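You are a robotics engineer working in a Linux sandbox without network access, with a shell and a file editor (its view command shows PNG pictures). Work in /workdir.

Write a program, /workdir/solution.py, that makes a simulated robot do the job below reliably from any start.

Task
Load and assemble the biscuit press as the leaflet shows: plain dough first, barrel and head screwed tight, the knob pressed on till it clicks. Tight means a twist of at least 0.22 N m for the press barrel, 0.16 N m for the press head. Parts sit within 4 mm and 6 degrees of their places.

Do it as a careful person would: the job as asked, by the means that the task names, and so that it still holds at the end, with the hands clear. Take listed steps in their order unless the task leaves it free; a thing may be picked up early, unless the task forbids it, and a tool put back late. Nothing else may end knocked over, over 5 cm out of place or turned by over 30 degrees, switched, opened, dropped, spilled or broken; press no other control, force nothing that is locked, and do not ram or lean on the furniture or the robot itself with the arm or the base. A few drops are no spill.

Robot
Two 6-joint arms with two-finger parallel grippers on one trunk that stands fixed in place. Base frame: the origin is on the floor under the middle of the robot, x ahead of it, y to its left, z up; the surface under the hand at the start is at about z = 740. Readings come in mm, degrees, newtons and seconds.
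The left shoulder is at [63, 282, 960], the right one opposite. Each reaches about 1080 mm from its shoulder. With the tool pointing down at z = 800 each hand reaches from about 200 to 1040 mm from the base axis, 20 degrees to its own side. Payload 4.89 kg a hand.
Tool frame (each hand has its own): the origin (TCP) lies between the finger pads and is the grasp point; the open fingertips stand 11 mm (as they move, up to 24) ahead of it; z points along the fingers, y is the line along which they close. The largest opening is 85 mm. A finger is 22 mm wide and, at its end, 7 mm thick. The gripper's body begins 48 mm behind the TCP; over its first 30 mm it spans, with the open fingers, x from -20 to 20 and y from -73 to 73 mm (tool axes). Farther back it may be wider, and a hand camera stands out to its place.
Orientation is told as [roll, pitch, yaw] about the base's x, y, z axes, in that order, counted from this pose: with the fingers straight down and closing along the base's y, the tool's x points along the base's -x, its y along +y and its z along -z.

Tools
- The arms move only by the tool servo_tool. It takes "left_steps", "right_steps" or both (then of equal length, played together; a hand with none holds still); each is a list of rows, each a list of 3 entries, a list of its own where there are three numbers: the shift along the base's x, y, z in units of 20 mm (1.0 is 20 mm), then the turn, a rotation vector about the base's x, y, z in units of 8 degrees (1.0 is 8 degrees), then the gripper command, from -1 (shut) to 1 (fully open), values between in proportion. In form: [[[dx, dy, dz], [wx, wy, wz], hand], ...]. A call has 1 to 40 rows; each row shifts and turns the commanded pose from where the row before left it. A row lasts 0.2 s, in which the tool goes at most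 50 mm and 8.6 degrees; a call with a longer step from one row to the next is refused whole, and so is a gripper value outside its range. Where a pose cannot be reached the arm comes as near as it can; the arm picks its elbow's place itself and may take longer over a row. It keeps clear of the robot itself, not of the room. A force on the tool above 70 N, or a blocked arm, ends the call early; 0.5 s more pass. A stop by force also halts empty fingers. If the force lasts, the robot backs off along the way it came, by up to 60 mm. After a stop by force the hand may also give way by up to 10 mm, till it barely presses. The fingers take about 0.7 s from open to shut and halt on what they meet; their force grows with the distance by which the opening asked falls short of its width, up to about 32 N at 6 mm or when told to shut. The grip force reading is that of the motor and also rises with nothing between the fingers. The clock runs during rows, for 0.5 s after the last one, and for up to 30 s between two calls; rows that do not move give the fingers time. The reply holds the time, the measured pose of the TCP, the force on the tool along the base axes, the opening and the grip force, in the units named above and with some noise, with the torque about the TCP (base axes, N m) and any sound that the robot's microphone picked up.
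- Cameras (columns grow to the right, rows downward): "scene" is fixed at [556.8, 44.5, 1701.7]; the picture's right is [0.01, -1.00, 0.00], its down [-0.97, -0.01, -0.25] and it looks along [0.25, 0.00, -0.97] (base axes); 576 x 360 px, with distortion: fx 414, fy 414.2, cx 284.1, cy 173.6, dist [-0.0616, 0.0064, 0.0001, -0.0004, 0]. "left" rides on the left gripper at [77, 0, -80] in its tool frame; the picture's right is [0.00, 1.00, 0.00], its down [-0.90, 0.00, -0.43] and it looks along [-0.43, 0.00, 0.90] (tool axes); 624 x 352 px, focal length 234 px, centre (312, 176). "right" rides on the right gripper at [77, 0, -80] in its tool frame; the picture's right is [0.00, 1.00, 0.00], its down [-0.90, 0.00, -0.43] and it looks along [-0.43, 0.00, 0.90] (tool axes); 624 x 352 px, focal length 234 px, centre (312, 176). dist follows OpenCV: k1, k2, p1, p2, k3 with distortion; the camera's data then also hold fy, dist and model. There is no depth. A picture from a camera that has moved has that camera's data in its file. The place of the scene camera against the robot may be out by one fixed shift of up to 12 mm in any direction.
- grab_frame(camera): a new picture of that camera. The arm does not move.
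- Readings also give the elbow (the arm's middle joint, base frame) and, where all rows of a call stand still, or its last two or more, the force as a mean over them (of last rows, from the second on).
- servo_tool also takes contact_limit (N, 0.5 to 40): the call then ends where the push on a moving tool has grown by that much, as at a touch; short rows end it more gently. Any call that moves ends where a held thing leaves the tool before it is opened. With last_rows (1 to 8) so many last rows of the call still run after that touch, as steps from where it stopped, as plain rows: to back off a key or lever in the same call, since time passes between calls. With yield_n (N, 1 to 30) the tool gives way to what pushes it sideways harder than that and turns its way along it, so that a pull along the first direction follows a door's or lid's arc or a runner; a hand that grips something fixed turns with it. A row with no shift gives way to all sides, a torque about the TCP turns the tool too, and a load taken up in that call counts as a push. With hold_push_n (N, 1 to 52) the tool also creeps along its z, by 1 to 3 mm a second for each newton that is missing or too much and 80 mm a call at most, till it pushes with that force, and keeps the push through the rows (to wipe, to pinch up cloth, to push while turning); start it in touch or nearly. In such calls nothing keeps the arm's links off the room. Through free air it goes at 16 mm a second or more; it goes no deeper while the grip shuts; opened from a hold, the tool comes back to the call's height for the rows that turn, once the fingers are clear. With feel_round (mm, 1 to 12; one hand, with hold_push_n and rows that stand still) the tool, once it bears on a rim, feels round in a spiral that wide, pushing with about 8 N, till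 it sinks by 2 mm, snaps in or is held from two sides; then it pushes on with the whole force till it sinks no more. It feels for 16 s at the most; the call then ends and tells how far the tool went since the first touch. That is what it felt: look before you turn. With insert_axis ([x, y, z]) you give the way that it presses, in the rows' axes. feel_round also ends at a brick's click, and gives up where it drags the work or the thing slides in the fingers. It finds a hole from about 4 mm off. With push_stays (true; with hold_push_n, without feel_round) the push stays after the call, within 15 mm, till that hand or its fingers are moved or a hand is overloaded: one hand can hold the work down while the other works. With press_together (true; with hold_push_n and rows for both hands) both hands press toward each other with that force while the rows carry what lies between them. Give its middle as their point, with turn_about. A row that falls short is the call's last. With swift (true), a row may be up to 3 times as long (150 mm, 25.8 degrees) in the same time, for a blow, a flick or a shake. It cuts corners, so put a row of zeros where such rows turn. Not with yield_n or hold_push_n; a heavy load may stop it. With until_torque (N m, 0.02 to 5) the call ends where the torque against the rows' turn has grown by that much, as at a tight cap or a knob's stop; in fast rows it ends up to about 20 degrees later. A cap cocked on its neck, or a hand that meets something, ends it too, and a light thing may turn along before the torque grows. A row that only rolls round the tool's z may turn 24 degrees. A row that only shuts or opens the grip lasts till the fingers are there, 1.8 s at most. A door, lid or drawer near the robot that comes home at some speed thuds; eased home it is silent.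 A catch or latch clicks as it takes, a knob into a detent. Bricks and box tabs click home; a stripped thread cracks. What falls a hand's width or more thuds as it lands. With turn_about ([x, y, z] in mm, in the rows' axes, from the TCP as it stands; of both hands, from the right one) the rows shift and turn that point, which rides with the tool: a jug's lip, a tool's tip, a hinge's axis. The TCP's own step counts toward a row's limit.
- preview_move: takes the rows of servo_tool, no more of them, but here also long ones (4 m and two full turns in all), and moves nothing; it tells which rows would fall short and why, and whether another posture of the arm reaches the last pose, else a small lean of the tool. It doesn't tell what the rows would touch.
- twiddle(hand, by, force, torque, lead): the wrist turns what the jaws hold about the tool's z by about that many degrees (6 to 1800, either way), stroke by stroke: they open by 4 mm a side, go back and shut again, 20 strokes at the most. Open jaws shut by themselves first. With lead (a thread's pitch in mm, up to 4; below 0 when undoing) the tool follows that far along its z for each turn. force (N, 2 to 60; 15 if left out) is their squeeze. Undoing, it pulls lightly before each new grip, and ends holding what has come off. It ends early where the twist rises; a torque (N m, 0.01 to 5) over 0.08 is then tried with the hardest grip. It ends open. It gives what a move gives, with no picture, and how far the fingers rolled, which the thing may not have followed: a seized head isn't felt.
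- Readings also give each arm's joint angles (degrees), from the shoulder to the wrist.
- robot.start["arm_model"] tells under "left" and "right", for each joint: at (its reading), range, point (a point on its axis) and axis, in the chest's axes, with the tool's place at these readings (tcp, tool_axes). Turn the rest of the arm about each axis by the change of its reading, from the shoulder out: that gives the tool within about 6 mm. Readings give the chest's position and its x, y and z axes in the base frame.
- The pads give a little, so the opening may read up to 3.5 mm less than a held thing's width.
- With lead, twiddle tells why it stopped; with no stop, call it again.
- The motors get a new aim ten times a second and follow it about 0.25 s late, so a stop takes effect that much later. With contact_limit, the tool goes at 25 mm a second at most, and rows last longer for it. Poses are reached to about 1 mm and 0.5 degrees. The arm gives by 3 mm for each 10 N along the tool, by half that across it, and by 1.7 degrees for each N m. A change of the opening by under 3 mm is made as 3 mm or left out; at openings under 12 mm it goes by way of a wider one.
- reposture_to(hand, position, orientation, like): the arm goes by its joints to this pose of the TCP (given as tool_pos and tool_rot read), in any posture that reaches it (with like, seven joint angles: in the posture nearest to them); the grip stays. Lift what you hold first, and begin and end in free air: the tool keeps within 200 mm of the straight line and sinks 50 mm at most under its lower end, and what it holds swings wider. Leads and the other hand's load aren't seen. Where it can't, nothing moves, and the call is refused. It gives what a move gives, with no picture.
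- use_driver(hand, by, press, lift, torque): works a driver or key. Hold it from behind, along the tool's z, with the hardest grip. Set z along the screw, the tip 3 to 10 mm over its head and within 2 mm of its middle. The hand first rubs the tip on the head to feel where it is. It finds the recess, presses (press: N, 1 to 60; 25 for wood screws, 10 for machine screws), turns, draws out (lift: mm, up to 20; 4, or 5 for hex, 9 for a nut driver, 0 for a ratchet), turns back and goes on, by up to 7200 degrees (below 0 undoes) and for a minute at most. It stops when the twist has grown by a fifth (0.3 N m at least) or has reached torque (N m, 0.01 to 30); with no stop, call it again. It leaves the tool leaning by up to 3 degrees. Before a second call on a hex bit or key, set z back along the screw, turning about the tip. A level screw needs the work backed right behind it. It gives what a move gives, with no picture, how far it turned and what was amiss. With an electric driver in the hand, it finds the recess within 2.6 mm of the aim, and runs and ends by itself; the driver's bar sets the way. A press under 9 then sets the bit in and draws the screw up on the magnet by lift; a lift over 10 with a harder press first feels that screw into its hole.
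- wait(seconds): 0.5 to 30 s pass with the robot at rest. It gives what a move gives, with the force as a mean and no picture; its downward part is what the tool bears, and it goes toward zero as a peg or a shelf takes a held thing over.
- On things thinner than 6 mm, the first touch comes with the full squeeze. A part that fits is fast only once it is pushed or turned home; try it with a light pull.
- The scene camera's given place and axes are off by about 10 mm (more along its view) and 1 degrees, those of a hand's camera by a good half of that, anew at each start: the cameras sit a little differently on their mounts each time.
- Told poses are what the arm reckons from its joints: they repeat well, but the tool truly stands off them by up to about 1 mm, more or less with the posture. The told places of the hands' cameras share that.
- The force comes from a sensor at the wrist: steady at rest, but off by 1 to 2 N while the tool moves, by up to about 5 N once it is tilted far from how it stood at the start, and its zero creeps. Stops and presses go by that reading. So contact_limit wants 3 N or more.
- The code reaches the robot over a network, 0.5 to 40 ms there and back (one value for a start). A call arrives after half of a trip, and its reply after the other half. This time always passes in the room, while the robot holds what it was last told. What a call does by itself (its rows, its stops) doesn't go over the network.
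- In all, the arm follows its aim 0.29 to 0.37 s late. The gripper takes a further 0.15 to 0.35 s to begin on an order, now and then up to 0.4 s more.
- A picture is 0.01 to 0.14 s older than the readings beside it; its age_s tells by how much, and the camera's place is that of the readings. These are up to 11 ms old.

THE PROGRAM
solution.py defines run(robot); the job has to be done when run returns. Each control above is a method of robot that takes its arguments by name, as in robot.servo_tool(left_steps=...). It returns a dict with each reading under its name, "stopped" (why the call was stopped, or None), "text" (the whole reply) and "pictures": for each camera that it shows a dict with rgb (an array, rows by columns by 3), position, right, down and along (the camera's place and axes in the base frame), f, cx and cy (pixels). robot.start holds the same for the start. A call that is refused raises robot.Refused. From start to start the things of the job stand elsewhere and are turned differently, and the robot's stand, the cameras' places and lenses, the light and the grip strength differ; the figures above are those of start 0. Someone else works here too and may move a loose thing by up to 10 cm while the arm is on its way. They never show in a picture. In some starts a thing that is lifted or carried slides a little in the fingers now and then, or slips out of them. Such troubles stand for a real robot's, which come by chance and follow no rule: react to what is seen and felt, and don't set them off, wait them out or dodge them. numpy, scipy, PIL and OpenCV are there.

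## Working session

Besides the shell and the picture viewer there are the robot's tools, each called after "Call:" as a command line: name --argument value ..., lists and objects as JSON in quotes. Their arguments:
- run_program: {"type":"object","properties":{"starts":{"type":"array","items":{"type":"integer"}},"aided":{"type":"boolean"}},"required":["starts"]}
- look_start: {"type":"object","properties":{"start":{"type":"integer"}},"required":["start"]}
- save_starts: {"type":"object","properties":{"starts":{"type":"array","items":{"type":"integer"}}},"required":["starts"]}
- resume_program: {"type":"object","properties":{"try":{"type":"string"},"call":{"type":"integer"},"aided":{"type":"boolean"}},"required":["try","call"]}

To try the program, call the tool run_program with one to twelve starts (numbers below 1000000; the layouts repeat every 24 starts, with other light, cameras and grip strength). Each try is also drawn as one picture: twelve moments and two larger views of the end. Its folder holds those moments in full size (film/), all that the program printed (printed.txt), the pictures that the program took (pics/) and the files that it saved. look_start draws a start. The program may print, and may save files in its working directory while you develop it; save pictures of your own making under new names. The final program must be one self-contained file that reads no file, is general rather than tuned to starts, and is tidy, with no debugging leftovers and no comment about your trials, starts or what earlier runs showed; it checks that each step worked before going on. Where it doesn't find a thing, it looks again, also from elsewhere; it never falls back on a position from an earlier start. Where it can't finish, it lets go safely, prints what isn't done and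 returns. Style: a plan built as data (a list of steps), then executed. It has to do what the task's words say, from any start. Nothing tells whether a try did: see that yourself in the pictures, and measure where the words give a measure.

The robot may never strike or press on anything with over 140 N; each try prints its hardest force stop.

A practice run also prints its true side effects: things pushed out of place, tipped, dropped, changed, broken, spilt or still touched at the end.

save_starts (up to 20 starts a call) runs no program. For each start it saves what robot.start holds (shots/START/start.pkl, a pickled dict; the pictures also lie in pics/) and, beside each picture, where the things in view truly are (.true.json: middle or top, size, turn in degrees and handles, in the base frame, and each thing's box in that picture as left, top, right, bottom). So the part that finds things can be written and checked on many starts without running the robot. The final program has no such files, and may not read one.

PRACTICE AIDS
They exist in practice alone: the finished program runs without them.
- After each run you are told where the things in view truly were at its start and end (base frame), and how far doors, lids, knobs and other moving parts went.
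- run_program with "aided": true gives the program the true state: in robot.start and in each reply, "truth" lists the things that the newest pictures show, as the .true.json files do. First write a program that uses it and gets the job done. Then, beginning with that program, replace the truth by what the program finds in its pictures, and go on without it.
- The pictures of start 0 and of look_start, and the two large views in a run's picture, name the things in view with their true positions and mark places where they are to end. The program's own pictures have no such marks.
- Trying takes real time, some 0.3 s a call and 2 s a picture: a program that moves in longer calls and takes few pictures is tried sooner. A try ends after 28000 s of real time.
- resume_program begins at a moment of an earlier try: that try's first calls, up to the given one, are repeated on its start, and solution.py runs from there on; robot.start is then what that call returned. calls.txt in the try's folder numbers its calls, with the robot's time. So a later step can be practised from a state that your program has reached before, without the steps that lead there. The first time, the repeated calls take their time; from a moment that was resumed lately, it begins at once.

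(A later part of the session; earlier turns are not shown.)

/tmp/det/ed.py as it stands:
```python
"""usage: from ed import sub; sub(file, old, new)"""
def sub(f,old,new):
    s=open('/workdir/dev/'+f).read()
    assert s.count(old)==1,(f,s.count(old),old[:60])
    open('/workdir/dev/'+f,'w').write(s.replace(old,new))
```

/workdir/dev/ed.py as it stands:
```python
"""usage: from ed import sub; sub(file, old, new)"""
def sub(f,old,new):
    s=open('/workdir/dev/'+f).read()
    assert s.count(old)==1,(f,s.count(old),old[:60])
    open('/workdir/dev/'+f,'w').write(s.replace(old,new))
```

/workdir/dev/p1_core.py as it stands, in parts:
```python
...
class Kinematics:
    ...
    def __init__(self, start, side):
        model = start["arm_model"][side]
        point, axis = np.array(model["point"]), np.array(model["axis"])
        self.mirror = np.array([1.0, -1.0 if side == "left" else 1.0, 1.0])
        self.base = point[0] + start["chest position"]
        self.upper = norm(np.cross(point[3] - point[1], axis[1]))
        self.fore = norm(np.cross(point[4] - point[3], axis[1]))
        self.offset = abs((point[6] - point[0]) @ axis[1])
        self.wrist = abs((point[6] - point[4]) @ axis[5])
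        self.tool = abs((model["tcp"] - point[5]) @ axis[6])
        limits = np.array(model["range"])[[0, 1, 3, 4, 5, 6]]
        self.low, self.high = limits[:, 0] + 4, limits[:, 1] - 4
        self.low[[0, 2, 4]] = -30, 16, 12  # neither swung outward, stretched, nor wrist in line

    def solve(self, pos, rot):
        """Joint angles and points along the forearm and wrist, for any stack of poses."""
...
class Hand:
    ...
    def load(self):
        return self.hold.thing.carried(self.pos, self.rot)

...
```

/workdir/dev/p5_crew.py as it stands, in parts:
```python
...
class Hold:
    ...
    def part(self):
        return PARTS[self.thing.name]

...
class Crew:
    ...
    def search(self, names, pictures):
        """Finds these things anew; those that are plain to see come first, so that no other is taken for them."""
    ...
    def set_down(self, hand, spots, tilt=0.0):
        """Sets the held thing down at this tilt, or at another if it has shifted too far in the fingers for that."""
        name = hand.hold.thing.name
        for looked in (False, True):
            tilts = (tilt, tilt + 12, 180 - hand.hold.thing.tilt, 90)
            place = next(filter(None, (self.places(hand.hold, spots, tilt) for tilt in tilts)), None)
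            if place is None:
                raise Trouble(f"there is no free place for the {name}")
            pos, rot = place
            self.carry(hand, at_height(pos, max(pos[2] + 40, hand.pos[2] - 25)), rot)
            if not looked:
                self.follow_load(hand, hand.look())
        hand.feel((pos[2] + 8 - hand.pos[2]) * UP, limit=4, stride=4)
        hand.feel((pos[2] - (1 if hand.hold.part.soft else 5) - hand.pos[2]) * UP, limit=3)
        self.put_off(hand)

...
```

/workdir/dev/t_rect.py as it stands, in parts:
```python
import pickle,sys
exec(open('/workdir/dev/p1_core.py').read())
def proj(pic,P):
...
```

Call:
run_program --starts '[275,267]' --aided true

```text
start 275: the program ran to its end; ended at 20 s after 524 calls; force stops 0; side effects: none; picture: runs/100_start275/film.png
truly, at the start (base frame, mm): biscuit press foot middle [805.0, 55.0, 765.0], turned -90.0 degrees; star disc middle [845.0, 285.0, 793.0], turned -90.0 degrees; plain dough log middle [723.0, 278.0, 769.0], turned -93.0 degrees; cocoa dough log middle [709.0, -67.0, 769.0], turned 107.0 degrees; press piston middle [926.0, 9.0, 765.0], turned -31.0 degrees; press rod middle [845.0, 215.0, 813.0], turned -90.0 degrees; press barrel middle [845.0, 145.0, 776.0], turned 82.0 degrees; press head middle [692.0, 38.0, 765.0], turned -46.0 degrees; press knob middle [869.0, -110.0, 764.0], turned 8.0 degrees; beech holder middle [845.0, 255.0, 772.0], turned -90.0 degrees; green prep board middle [805.0, 95.0, 746.0], turned -90.0 degrees
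truly, at the end (base frame, mm): biscuit press foot middle [805.0, 55.0, 765.0], turned -90.0 degrees; star disc middle [845.0, 285.0, 793.0], turned -90.0 degrees; plain dough log middle [723.0, 278.0, 769.0], turned -93.0 degrees; cocoa dough log middle [709.0, -67.0, 769.0], turned 107.0 degrees; press piston middle [926.0, 9.0, 765.0], turned -31.0 degrees; press rod middle [845.0, 215.0, 813.0], turned -90.0 degrees; press barrel middle [845.0, 145.0, 776.0], turned 82.0 degrees; press head middle [692.0, 38.0, 765.0], turned -46.0 degrees; press knob middle [869.0, -110.0, 764.0], turned 8.0 degrees; door lever middle [489.0, 722.0, 1021.0], turned to -0.0 degrees (shut 0.0, open 40.0)
truly, parts that move: door lever turns from 0 (shut) to 40 (open) degrees: -0 at the start, -0 to -0 on the way, -0 at the end
520 488

start 267: the program ran to its end; ended at 15 s after 524 calls; force stops 0; side effects: none; picture: runs/100_start267/film.png
truly, at the start (base frame, mm): biscuit press foot middle [844.0, -47.0, 765.0], turned -91.0 degrees; star disc middle [887.0, 182.0, 793.0], turned -91.0 degrees; plain dough log middle [965.0, -69.0, 769.0], turned -92.0 degrees; cocoa dough log middle [726.0, 6.0, 769.0], turned -122.0 degrees; press piston middle [753.0, -92.0, 765.0], turned 93.0 degrees; press rod middle [886.0, 112.0, 813.0], turned -91.0 degrees; press barrel middle [805.0, 63.0, 802.0], turned -91.0 degrees; press head middle [974.0, 7.0, 765.0], turned -55.0 degrees; press knob middle [910.0, -285.0, 764.0], turned -25.0 degrees; beech holder middle [887.0, 152.0, 772.0], turned -91.0 degrees; green prep board middle [844.0, -7.0, 746.0], turned -91.0 degrees
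truly, at the end (base frame, mm): biscuit press foot middle [844.0, -47.0, 765.0], turned -91.0 degrees; star disc middle [887.0, 182.0, 793.0], turned -91.0 degrees; plain dough log middle [965.0, -69.0, 769.0], turned -92.0 degrees; cocoa dough log middle [726.0, 6.0, 769.0], turned -122.0 degrees; press piston middle [753.0, -92.0, 765.0], turned 93.0 degrees; press rod middle [886.0, 112.0, 813.0], turned -91.0 degrees; press barrel middle [805.0, 63.0, 802.0], turned -91.0 degrees; press head middle [974.0, 7.0, 765.0], turned -55.0 degrees; press knob middle [910.0, -285.0, 764.0], turned -25.0 degrees; door middle [250.0, 622.0, 999.0], turned to 0.0 degrees (shut 0.0, open 100.0)
truly, parts that move: door turns from 0 (shut) to 100 (open) degrees: 0 at the start, 0 to 0 on the way, 0 at the end
520 497
```

```bash
cd /workdir/dev; cat > /tmp/pv.py <<'E'
import pickle,re,numpy as np
from collections import Counter
O=sum([pickle.load(open(f'/workdir/runs/100_start{n}/prev.pkl','rb')) for n in (275,267)],[])
bad=[o for o in O if 'every row' not in o[-1]]; print(bad[0][-1][:500])
good=[];rows=[]
for side,P,R,J,t in O:
    m=re.search(r'row (\d+): ([^;]*);',t)
    if m: k=int(m[1]); rows.append((m[2][:44],side,J[k].round(),J[k-1].round(),P[k].round())); good+=list(J[:k])
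    else: good+=list(J)
    if not m and 'every row' not in t: print('?',t[:200])
print(Counter(r[0] for r in rows))
for r in sorted(rows,key=lambda r:(r[0],r[2][0])): print(r[0][14:],r[1][0],r[2].astype(int).tolist(),'before',r[3].astype(int).tolist())
good=np.array(good); print('good max pan by lift',[(l,round(good[(good[:,1]>=l)&(good[:,1]<l+15),0].max(initial=0))) for l in range(-15,105,15)])
E
python /tmp/pv.py
```

```text
left hand would fall short: row 11, 12, 13 (row 11: the arm would meet the robot's body; short by 11.0 mm and 8.0 degrees; no clear posture reaches the last pose from here; it does with the tool turned by [-12.0, 1.0, 9.0] degrees about the base axes)
Counter({"the arm would meet the robot's body": 55})
meet the robot's body r [7, 39, 114, 205, 161, 104] before [7, 31, 118, 189, 157, 104]
meet the robot's body r [7, 47, 92, 171, 155, 99] before [7, 40, 98, 163, 149, 93]
meet the robot's body l [8, 43, 108, 192, 156, 92] before [8, 35, 112, 178, 152, 91]
meet the robot's body r [8, 56, 59, 131, 147, 39] before [7, 49, 67, 131, 142, 37]
meet the robot's body l [9, 33, 101, 173, 149, 77] before [8, 30, 103, 167, 146, 75]
meet the robot's body r [10, 53, 69, 98, 155, -94] before [10, 48, 75, 104, 150, -89]
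meet the robot's body r [10, 82, 22, 93, 152, -93] before [9, 68, 44, 105, 146, -85]
meet the robot's body l [11, 61, 74, 153, 151, 86] before [10, 51, 83, 150, 144, 78]
meet the robot's body r [12, 38, 98, 144, 157, -84] before [12, 35, 100, 142, 153, -79]
meet the robot's body r [12, 41, 89, 106, 148, -144] before [11, 35, 94, 111, 142, -131]
meet the robot's body l [12, 52, 74, 172, 151, 50] before [12, 42, 83, 161, 145, 51]
meet the robot's body r [12, 55, 68, 144, 154, 94] before [11, 51, 72, 143, 151, 91]
meet the robot's body r [13, 65, 36, 93, 150, 59] before [13, 57, 48, 100, 145, 53]
meet the robot's body r [14, 61, 80, 194, 162, 105] before [14, 52, 89, 182, 158, 107]
meet the robot's body r [14, 56, 53, 128, 150, 80] before [13, 51, 59, 128, 146, 76]
meet the robot's body r [15, 21, 104, 130, 147, 50] before [13, 15, 106, 127, 137, 42]
meet the robot's body l [16, 61, 74, 197, 153, -98] before [16, 55, 81, 191, 150, -87]
meet the robot's body r [16, 69, 34, 71, 153, -103] before [15, 60, 48, 83, 148, -98]
meet the robot's body r [16, 54, 71, 172, 153, 86] before [15, 46, 80, 163, 147, 84]
meet the robot's body r [16, 20, 121, 147, 158, 33] before [14, 15, 122, 145, 152, 29]
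meet the robot's body l [19, 41, 76, 73, 153, -100] before [18, 36, 81, 82, 150, -97]
meet the robot's body l [20, 55, 81, 162, 148, 67] before [19, 50, 86, 160, 144, 64]
meet the robot's body l [22, 72, 18, 15, 141, -109] before [22, 61, 36, 30, 140, -105]
meet the robot's body r [23, 48, 91, 181, 157, -85] before [22, 43, 95, 176, 154, -77]
meet the robot's body l [24, 53, 78, 113, 153, 39] before [23, 46, 85, 119, 147, 33]
meet the robot's body r [25, 61, 41, 25, 150, 62] before [24, 52, 55, 43, 148, 51]
meet the robot's body l [25, 49, 115, 247, 153, 77] before [25, 41, 122, 231, 151, 82]
meet the robot's body l [26, 32, 114, 148, 151, 33] before [23, 26, 117, 147, 144, 28]
meet the robot's body r [26, 52, 66, 101, 149, -141] before [24, 45, 76, 109, 144, -129]
meet the robot's body l [28, 43, 106, 189, 154, 89] before [27, 38, 109, 184, 150, 87]
meet the robot's body l [29, 67, 58, 172, 152, 54] before [28, 53, 74, 164, 145, 56]
meet the robot's body r [30, 58, 69, 63, 158, 32] before [30, 52, 78, 77, 156, 23]
meet the robot's body r [31, 58, 57, 103, 154, -87] before [29, 51, 67, 110, 149, -81]
meet the robot's body l [32, 53, 79, 154, 149, -137] before [31, 47, 86, 154, 144, -125]
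meet the robot's body r [32, 43, 94, 124, 147, -118] before [30, 38, 98, 128, 143, -110]
meet the robot's body r [32, 65, 51, 138, 151, -100] before [30, 55, 65, 140, 145, -89]
meet the robot's body l [33, 46, 70, 103, 155, -83] before [31, 40, 77, 110, 150, -78]
meet the robot's body r [33, 29, 110, 140, 148, -116] before [30, 23, 113, 140, 141, -103]
meet the robot's body r [33, 47, 72, 83, 158, 29] before [31, 41, 80, 96, 154, 21]
meet the robot's body l [36, 52, 95, 217, 152, -131] before [35, 44, 103, 206, 149, -112]
meet the robot's body l [36, 34, 109, 165, 148, 57] before [34, 29, 111, 161, 143, 54]
meet the robot's body l [37, 42, 96, 193, 150, -131] before [35, 35, 102, 185, 145, -115]
meet the robot's body l [37, 36, 106, 159, 149, -118] before [33, 28, 111, 157, 141, -103]
meet the robot's body r [37, 65, 50, 147, 147, -133] before [36, 56, 62, 148, 142, -120]
meet the robot's body r [37, 75, 42, 146, 148, -110] before [36, 65, 59, 149, 143, -97]
meet the robot's body r [37, 46, 88, 111, 152, -146] before [33, 37, 97, 123, 146, -133]
meet the robot's body l [38, 76, 41, 194, 150, 68] before [36, 60, 66, 189, 146, 72]
meet the robot's body r [38, 45, 91, 129, 148, 60] before [35, 39, 98, 134, 143, 53]
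meet the robot's body l [39, 35, 81, 108, 150, 70] before [37, 30, 86, 112, 144, 63]
meet the robot's body l [40, 65, 41, 114, 149, 66] before [38, 57, 53, 119, 144, 63]
meet the robot's body r [49, 44, 91, 156, 148, -136] before [46, 36, 98, 155, 141, -120]
meet the robot's body r [50, 58, 77, 171, 154, 91] before [46, 46, 92, 169, 145, 85]
meet the robot's body r [53, 55, 69, 132, 148, -137] before [51, 49, 78, 136, 144, -127]
meet the robot's body l [58, 66, 58, 131, 149, -133] before [55, 55, 74, 139, 143, -118]
meet the robot's body r [61, 77, 44, 181, 152, -132] before [59, 65, 65, 182, 148, -115]
good max pan by lift [(-15, 17), (0, 33), (15, 44), (30, 51), (45, 56), (60, 59), (75, 59), (90, 0)]
```

```bash
cd /workdir/dev; cat > /tmp/e.py <<'E'
from ed import sub
sub('p1_core.py','''  # neither swung outward, stretched, nor wrist in line
''','''  # neither swung outward, stretched, nor wrist in line
        self.high[4] = 137  # folded farther, the hand meets its own arm
''')
sub('p5_crew.py','''tilts = (tilt, tilt + 12, 180 - hand.hold.thing.tilt, 90)''','''tilts = (tilt, tilt + 12, max(tilt, hand.hold.part.rocking), 180 - hand.hold.thing.tilt, 90)''')
E
PYTHONPATH=.:$PYTHONPATH python /tmp/e.py; cd ..; awk '/DROP barrel/{f=1} /end screw the barrel/{f=0} f' runs/098_start269/log.txt | grep -v "hold_push\|contact_limit\| {} \|survey\|press pic\|\] 10 " | cut -c1-190
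```

```text
[234 t315] ## DROP barrel [810.45, -90.96, 847.92] 38
[238 t320] !! TROUBLE <run_path>.Trouble: the barrel is not between the fingers
[248 t332]   truth moved press barrel [795.0, 18.0, 818.0] [804.0, -139.0, 777.0] 90
[295 t406] search barrel [55] 2 [804.0, -139.0, 776.0] err [0.1, 0.4, -0.5] tilt 90.1/90 m=0.92 0.6s
[297 t412] pick barrel right [802.32, -179.72, 781.54] yaw 88 slant 45 lean -45.0 open 64.8 cost 48.97
[316 t428]   load barrel pic 59 seen-exp [0.0, 0.0, 0.0] [0.0, -0.0, 0.0] true-exp [0.47, 0.29, -0.36] 89 col 0.85 sq 43.0
[316 t428] picked w 48.3 in hand [-60.71, 0.0, 68.78] [0.71, -0.0, -0.71]
[320 t435]   load barrel pic 60 seen-exp [0.0, 0.0, 0.0] [0.0, -0.0, 0.0] true-exp [0.55, 0.5, -0.75] 180 col 0.78 sq 43.3
[327 t445] set down barrel [819.8, -180.82, 751.36] 0.43
[331 t452]   truth moved press barrel [821.0, -180.0, 844.0] [820.0, -181.0, 802.0] 180
[334 t457] search barrel [61] 2 [820.0, -181.0, 802.0] err [-0.1, 0.2, -0.0] tilt 0.0/180 m=0.82 1.4s
[336 t462] pick barrel right [819.85, -180.77, 845.3] yaw 0 slant 0 lean 0.0 open 64.8 cost 1.3
[347 t472]   load barrel pic 65 seen-exp [0.0, 0.0, 0.0] [0.0, -0.0, 0.0] true-exp [-0.37, 0.22, -0.1] 179 col 0.86 sq 43.2
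[347 t472] picked w 48.3 in hand [-0.26, 0.0, 93.11] [0.0, -0.0, -1.0]
[352 t477]   load barrel pic 66 seen-exp [0.84, 0.05, 5.51] [-0.08, -2.18, -0.0] true-exp [-0.95, -0.42, 6.79] 180 col 0.92 sq 42.6
[363 t487] !! TROUBLE <run_path>.Trouble: the barrel has shifted in the fingers
[371 t495]   load barrel pic 67 seen-exp [0.0, 0.0, 0.0] [0.0, -0.0, 0.0] true-exp [-1.28, 0.29, 1.3] 178 col 0.84 sq 42.3
[380 t507] set down barrel [820.61, -179.01, 754.34] 0.26
[387 t513]   truth moved press barrel [822.0, -180.0, 840.0] [820.0, -179.0, 802.0] 180
[433 t590] search barrel [78] 2 [820.0, -179.0, 802.0] err [0.0, -0.2, -0.0] tilt 0.0/180 m=0.83 1.0s
[435 t595] pick barrel right [820.01, -179.25, 845.3] yaw 30 slant 0 lean 0.0 open 64.8 cost 1.91
[447 t606]   load barrel pic 82 seen-exp [0.0, 0.0, 0.0] [0.0, -0.0, 0.0] true-exp [-0.49, -0.15, -0.8] 180 col 0.92 sq 43.3
[447 t606] picked w 49.0 in hand [-0.17, 0.0, 93.8] [0.0, -0.0, -1.0]
[452 t610]   load barrel pic 83 seen-exp [0.0, 0.0, 0.0] [0.0, -0.0, 0.0] true-exp [-0.31, 0.11, -0.21] 180 col 0.99 sq 43.0
[479 t640]   load barrel pic 84 seen-exp [0.0, 0.0, 0.0] [0.0, -0.0, 0.0] true-exp [-0.69, -0.09, -0.3] 179 col 0.89 sq 41.9
[487 t651] set down barrel [821.32, -178.45, 752.0] 0.28
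[487 t651] !! TROUBLE <run_path>.Trouble: the barrel takes no thread
[497 t662]   truth moved press barrel [821.0, -180.0, 842.0] [822.0, -178.0, 802.0] 180
[544 t738] search barrel [95] 2 [822.0, -178.0, 802.0] err [0.0, -0.5, -0.0] tilt 180.0/180 m=0.83 0.9s
[546 t744] pick barrel right [826.03, -189.3, 806.65] yaw -70 slant 60 lean 120.0 open 64.8 cost 125.67
[565 t761]   load barrel pic 99 seen-exp [0.0, 0.0, 0.0] [-0.0, 0.0, 0.0] true-exp [0.11, 0.46, -0.17] 179 col 0.6 sq 43.1
[565 t761] picked w 49.0 in hand [45.34, 0.0, -12.23] [-0.87, -0.0, 0.5]
[569 t767]   load barrel pic 100 seen-exp [0.0, 0.0, 0.0] [-0.0, 0.0, 0.0] true-exp [0.55, -0.1, 0.25] 90 col 0.92 sq 42.8
[578 t779] set down barrel [845.94, -136.84, 776.44] 89.8
[582 t782]   truth moved press barrel [821.0, -180.0, 815.0] [817.0, -178.0, 777.0] 90
[585 t788] search barrel [101] 2 [817.0, -178.0, 776.0] err [0.2, -0.1, -0.8] tilt 90.2/90 m=0.92 0.6s
[587 t792] pick barrel right [811.52, -187.99, 785.61] yaw 60 slant 45 lean -45.0 open 64.8 cost 50.3
[604 t808] !! TROUBLE <run_path>.Trouble: the barrel is not between the fingers
[660 t894] search barrel [115] 2 [819.0, -178.0, 777.0] err [-0.1, -0.2, -0.1] tilt 90.6/90 m=0.92 0.6s
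[661 t900] pick barrel right [813.49, -188.4, 786.21] yaw -118 slant 46 lean 45.0 open 64.8 cost 51.74
[674 t912]   load barrel pic 119 seen-exp [0.0, 0.0, 0.0] [0.0, -0.0, -0.0] true-exp [-0.93, -0.28, 0.48] 90 col 0.99 sq 43.5
[674 t912] picked w 49.0 in hand [37.11, -0.0, 49.88] [-0.71, 0.0, -0.71]
[678 t918]   load barrel pic 120 seen-exp [0.0, 0.0, 0.0] [0.0, -0.0, -0.0] true-exp [0.18, 0.01, 0.27] 0 col 0.72 sq 43.6
[686 t929] set down barrel [820.44, -179.82, 752.07] 0.21
[690 t932]   truth moved press barrel [821.0, -180.0, 842.0] [820.0, -181.0, 802.0] 0
[693 t937] search barrel [121] 2 [821.0, -181.0, 802.0] err [0.6, 0.1, -0.0] tilt 0.0/0 m=0.82 1.3s
[695 t943] pick barrel right [820.65, -180.85, 845.31] yaw -30 slant 0 lean 0.0 open 64.8 cost 1.92
[714 t959]   load barrel pic 125 seen-exp [0.0, 0.0, 0.0] [0.0, -0.0, -0.0] true-exp [-0.56, 0.02, 0.5] 0 col 0.74 sq 43.5
[714 t959] picked w 47.9 in hand [-0.12, -0.0, 93.61] [0.0, 0.0, -1.0]
[716 t962] !! TROUBLE <run_path>.Trouble: the barrel is not between the fingers
[726 t973]   truth moved press barrel [820.0, -182.0, 843.0] [786.0, -132.0, 802.0] 0
[773 t1054] search barrel [136] 2 [786.0, -132.0, 802.0] err [0.2, 0.3, 0.0] tilt 0.0/0 m=0.89 1.2s
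[775 t1058] pick barrel right [786.23, -131.7, 845.31] yaw 0 slant 0 lean 0.0 open 64.8 cost 1.31
[794 t1075]   load barrel pic 140 seen-exp [0.0, 0.0, 0.0] [0.0, -0.0, -0.0] true-exp [-0.94, -0.42, -0.3] 0 col 0.92 sq 42.8
[794 t1075] picked w 49.0 in hand [-0.16, -0.0, 93.4] [0.0, 0.0, -1.0]
[798 t1078]   load barrel pic 141 seen-exp [0.0, 0.0, 0.0] [0.0, -0.0, -0.0] true-exp [-0.15, 0.09, -0.0] 0 col 0.96 sq 43.1
[828 t1147] run down from 8.19 True 855.0
```

```bash
cd /workdir; awk '/end lay the disc/{f=1} /end screw the barrel/{f=0} /DROP head/{f=1} /end screw the head/{f=0} f' runs/098_start268/log.txt | grep -v "hold_push\|contact_limit\| {} \|survey\|press pic\|\] 10 " | cut -c1-190
```

```text
[408 t599] == end lay the disc in the foot True cpu 2s
[413 t607]   truth moved star disc [754.0, 32.0, 812.0] [755.0, 33.0, 769.0] 0
[417 t614] search barrel [83] 2 [722.0, 225.0, 802.0] err [0.9, -0.1, -0.0] tilt 0.0/180 m=0.89 0.9s
[419 t618] pick barrel left [721.9, 224.93, 845.3] yaw 0 slant 0 lean 0.0 open 64.8 cost 1.32
[436 t635] !! TROUBLE <run_path>.Trouble: the barrel is not between the fingers
[492 t742] search barrel [97] 2 [722.0, 223.0, 802.0] err [1.6, -0.3, -0.0] tilt 0.0/180 m=0.85 1.0s
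[494 t747] pick barrel left [721.62, 222.69, 845.3] yaw 30 slant 0 lean 0.0 open 64.8 cost 1.94
[506 t759] !! TROUBLE <run_path>.Trouble: the barrel is not between the fingers
[516 t770]   truth moved press barrel [724.0, 218.0, 805.0] [720.0, 223.0, 802.0] 180
[562 t867] search barrel [112] 2 [721.0, 223.0, 802.0] err [0.8, 0.0, -0.0] tilt 0.0/180 m=0.90 0.9s
[564 t872] pick barrel left [720.84, 223.04, 845.3] yaw -30 slant 0 lean 0.0 open 64.8 cost 1.91
[575 t883]   load barrel pic 116 seen-exp [0.0, 0.0, 0.0] [0.0, -0.0, -0.0] true-exp [0.61, -0.41, -0.01] 180 col 0.84 sq 34.9
[575 t883] picked w 48.8 in hand [0.13, -0.0, 93.11] [-0.0, 0.0, -1.0]
[580 t889]   load barrel pic 117 seen-exp [0.0, 0.0, 0.0] [0.0, -0.0, -0.0] true-exp [0.95, -0.19, -0.51] 180 col 0.91 sq 35.5
[594 t911]   load barrel pic 118 seen-exp [0.0, 0.0, 0.0] [0.0, -0.0, -0.0] true-exp [0.25, -0.31, -0.11] 180 col 0.83 sq 35.3
[600 t920] set down barrel [711.22, 225.59, 752.19] 0.0
[600 t920] !! TROUBLE <run_path>.Trouble: the barrel takes no thread
[610 t932]   truth moved press barrel [711.0, 225.0, 842.0] [710.0, 226.0, 802.0] 180
[655 t1028] search barrel [129] 2 [711.0, 225.0, 802.0] err [1.3, -1.0, -0.0] tilt 180.0/180 m=0.87 0.9s
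[657 t1032] pick barrel left [699.84, 225.76, 806.65] yaw -4 slant 60 lean -120.0 open 64.8 cost 124.93
[668 t1044]   load barrel pic 133 seen-exp [0.0, 0.0, 0.0] [0.0, 0.0, -0.0] true-exp [-0.34, 0.44, 0.61] 180 col 0.96 sq 35.1
[668 t1044] picked w 48.8 in hand [-45.46, -0.0, -12.86] [0.87, 0.0, 0.5]
[672 t1049]   load barrel pic 134 seen-exp [0.0, 0.0, 0.0] [0.0, 0.0, -0.0] true-exp [-0.16, 0.11, -0.09] 90 col 0.97 sq 35.3
[680 t1060] set down barrel [761.3, 224.72, 776.91] 90.0
[684 t1065]   truth moved press barrel [712.0, 226.0, 816.0] [711.0, 230.0, 777.0] 90
[687 t1071] search barrel [135] 2 [712.0, 229.0, 776.0] err [1.1, -0.5, -0.7] tilt 89.9/90 m=0.94 0.6s
[689 t1076] pick barrel left [670.96, 229.54, 781.51] yaw 0 slant 45 lean -45.0 open 64.8 cost 47.87
[705 t1092]   load barrel pic 139 seen-exp [0.0, 0.0, 0.0] [0.0, -0.0, 0.0] true-exp [0.74, 0.86, -0.54] 89 col 0.42 sq 35.9
[705 t1092] picked w 48.4 in hand [-60.52, 0.0, 68.91] [0.7, -0.0, -0.71]
[709 t1098]   load barrel pic 140 seen-exp [0.0, 0.0, 0.0] [0.0, -0.0, 0.0] true-exp [1.19, 0.7, -0.91] 0 col 0.24 sq 35.1
[718 t1111] set down barrel [710.32, 225.07, 750.57] 0.31
[722 t1117]   truth moved press barrel [712.0, 225.0, 844.0] [711.0, 225.0, 802.0] 0
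[725 t1122] search barrel [141] 2 [712.0, 225.0, 802.0] err [0.8, -0.0, -0.0] tilt 0.0/0 m=0.84 1.0s
[727 t1128] pick barrel left [711.78, 224.97, 845.3] yaw -60 slant 0 lean 0.0 open 64.8 cost 2.51
[742 t1142]   load barrel pic 145 seen-exp [0.0, 0.0, 0.0] [0.0, -0.0, 0.0] true-exp [0.91, -0.87, 0.09] 0 col 0.86 sq 35.5
[742 t1142] picked w 48.4 in hand [-0.02, 0.0, 93.11] [0.0, -0.0, -1.0]
[747 t1148]   load barrel pic 146 seen-exp [0.0, 0.0, 0.0] [0.0, -0.0, 0.0] true-exp [1.03, -1.06, 0.48] 0 col 0.91 sq 35.2
[792 t1233] run down from 7.99 True 853.4
[1177 t1765] ## DROP head [686.56, -7.4, 844.39] 0
[1181 t1771] !! TROUBLE <run_path>.Trouble: the head is not between the fingers
[1191 t1782]   truth moved press head [702.0, -75.0, 807.0] [687.0, -7.0, 765.0] 0
[1235 t1874] search head [198] 2 [689.0, -8.0, 765.0] err [1.5, -1.1, 0.0] tilt 0.0/0 m=0.94 1.0s
[1237 t1878] pick head left [688.51, -8.06, 774.12] yaw 45 slant 0 lean 0.0 open 75.6 cost 31.26
[1253 t1894]   load head pic 202 seen-exp [0.0, 0.0, 0.0] [0.0, -0.0, 0.0] true-exp [-0.43, 0.94, 0.3] 1 col 0.88 sq 35.5
[1253 t1894] picked w 59.6 in hand [-0.01, 0.0, 22.61] [0.0, -0.0, -1.0]
[1257 t1898]   load head pic 203 seen-exp [0.0, 0.0, 0.0] [0.0, -0.0, 0.0] true-exp [0.34, 0.83, -0.1] 0 col 0.9 sq 35.3
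[1270 t1916]   load head pic 204 seen-exp [-0.54, -0.19, -2.06] [0.01, -4.03, 0.0] true-exp [0.02, 1.18, -4.6] 1 col 0.81 sq 34.9
[1279 t1933] set down head [711.31, 201.59, 752.24] 0.34
[1279 t1933] !! TROUBLE <run_path>.Trouble: the head takes no thread
[1289 t1945]   truth moved press head [698.0, 167.0, 889.0] [710.0, 202.0, 765.0] 0
[1335 t2043] search head [215] 2 [711.0, 201.0, 765.0] err [1.3, -0.7, 0.0] tilt 0.0/0 m=0.89 0.6s
[1337 t2046] pick head left [711.27, 201.28, 774.11] yaw 0 slant 0 lean 0.0 open 75.6 cost 1.35
[1348 t2059] !! TROUBLE <run_path>.Trouble: the head is not between the fingers
[1358 t2070]   truth moved press head [710.0, 201.0, 765.0] [713.0, 205.0, 765.0] 0
[1404 t2168] search head [229] 2 [714.0, 205.0, 765.0] err [0.9, -0.5, -0.0] tilt 0.0/0 m=0.88 0.6s
[1406 t2172] pick head left [713.95, 204.54, 774.11] yaw 30 slant 0 lean 0.0 open 75.6 cost 1.94
[1420 t2186]   load head pic 233 seen-exp [0.0, 0.0, 0.0] [0.0, -0.0, -0.0] true-exp [0.07, 0.95, -0.22] 0 col 0.83 sq 35.5
[1420 t2186] picked w 60.1 in hand [0.2, -0.0, 22.42] [-0.0, 0.0, -1.0]
[1425 t2192]   load head pic 234 seen-exp [0.0, 0.0, 0.0] [0.0, -0.0, -0.0] true-exp [0.13, 1.01, -0.62] 0 col 0.87 sq 35.5
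[1456 t2263] run down from 6.78 True 872.0
```

```bash
cd /workdir/dev; ls; cat build.sh; grep -n "ATTEMPTS" p*.py
```

```text
base.py
build.sh
cal.pkl
col.pkl
data.py
dry.py
ed.py
good_068.py.bak
layouts.pkl
lg.sh
lib.py
mont.py
p1_core.py
p2_shapes.py
p3_vision.py
p4_finding.py
p5_crew.py
p5_crew.py.cradle_tip
p5_crew.py.push_tip
p6_steps.py
pics.py
raw.py
res.py
t_bar.py
t_bsz.py
t_cal.py
t_cal2.py
t_cal3.py
t_col.py
t_col2.py
t_crop.py
t_dbg.py
t_det.py
t_dough.py
t_dough2.py
t_gmm.py
t_groove.py
t_hough.py
t_ik.py
t_knob.py
t_knob2.py
t_odds.py
t_off.py
t_ov.py
t_p.py
t_prof.py
t_prof2.py
t_rect.py
t_res.py
t_rings.py
t_rod.py
t_rod2.py
t_show.py
t_slide.py
t_tilt.py
t_tipdbg.py
t_tipmap.py
x_data.py
x_debug.py
x_look.py
x_profiles.py
x_res.py
x_stress.py
x_t1.py
x_t2.py
x_t3.py
x_t4.py
x_t5.py
x_t6.py
x_t7.py
x_t8.py
#!/bin/bash
cd /workdir/dev
if [ "$1" = final ]; then cat p[0-9]_*.py > ../solution.py; else cat p[0-9]_*.py x_debug.py $1 > ../solution.py; fi
python -m py_compile ../solution.py && wc -l ../solution.py
p6_steps.py:440:ATTEMPTS = 8
p6_steps.py:504:    for attempt in range(ATTEMPTS):
```

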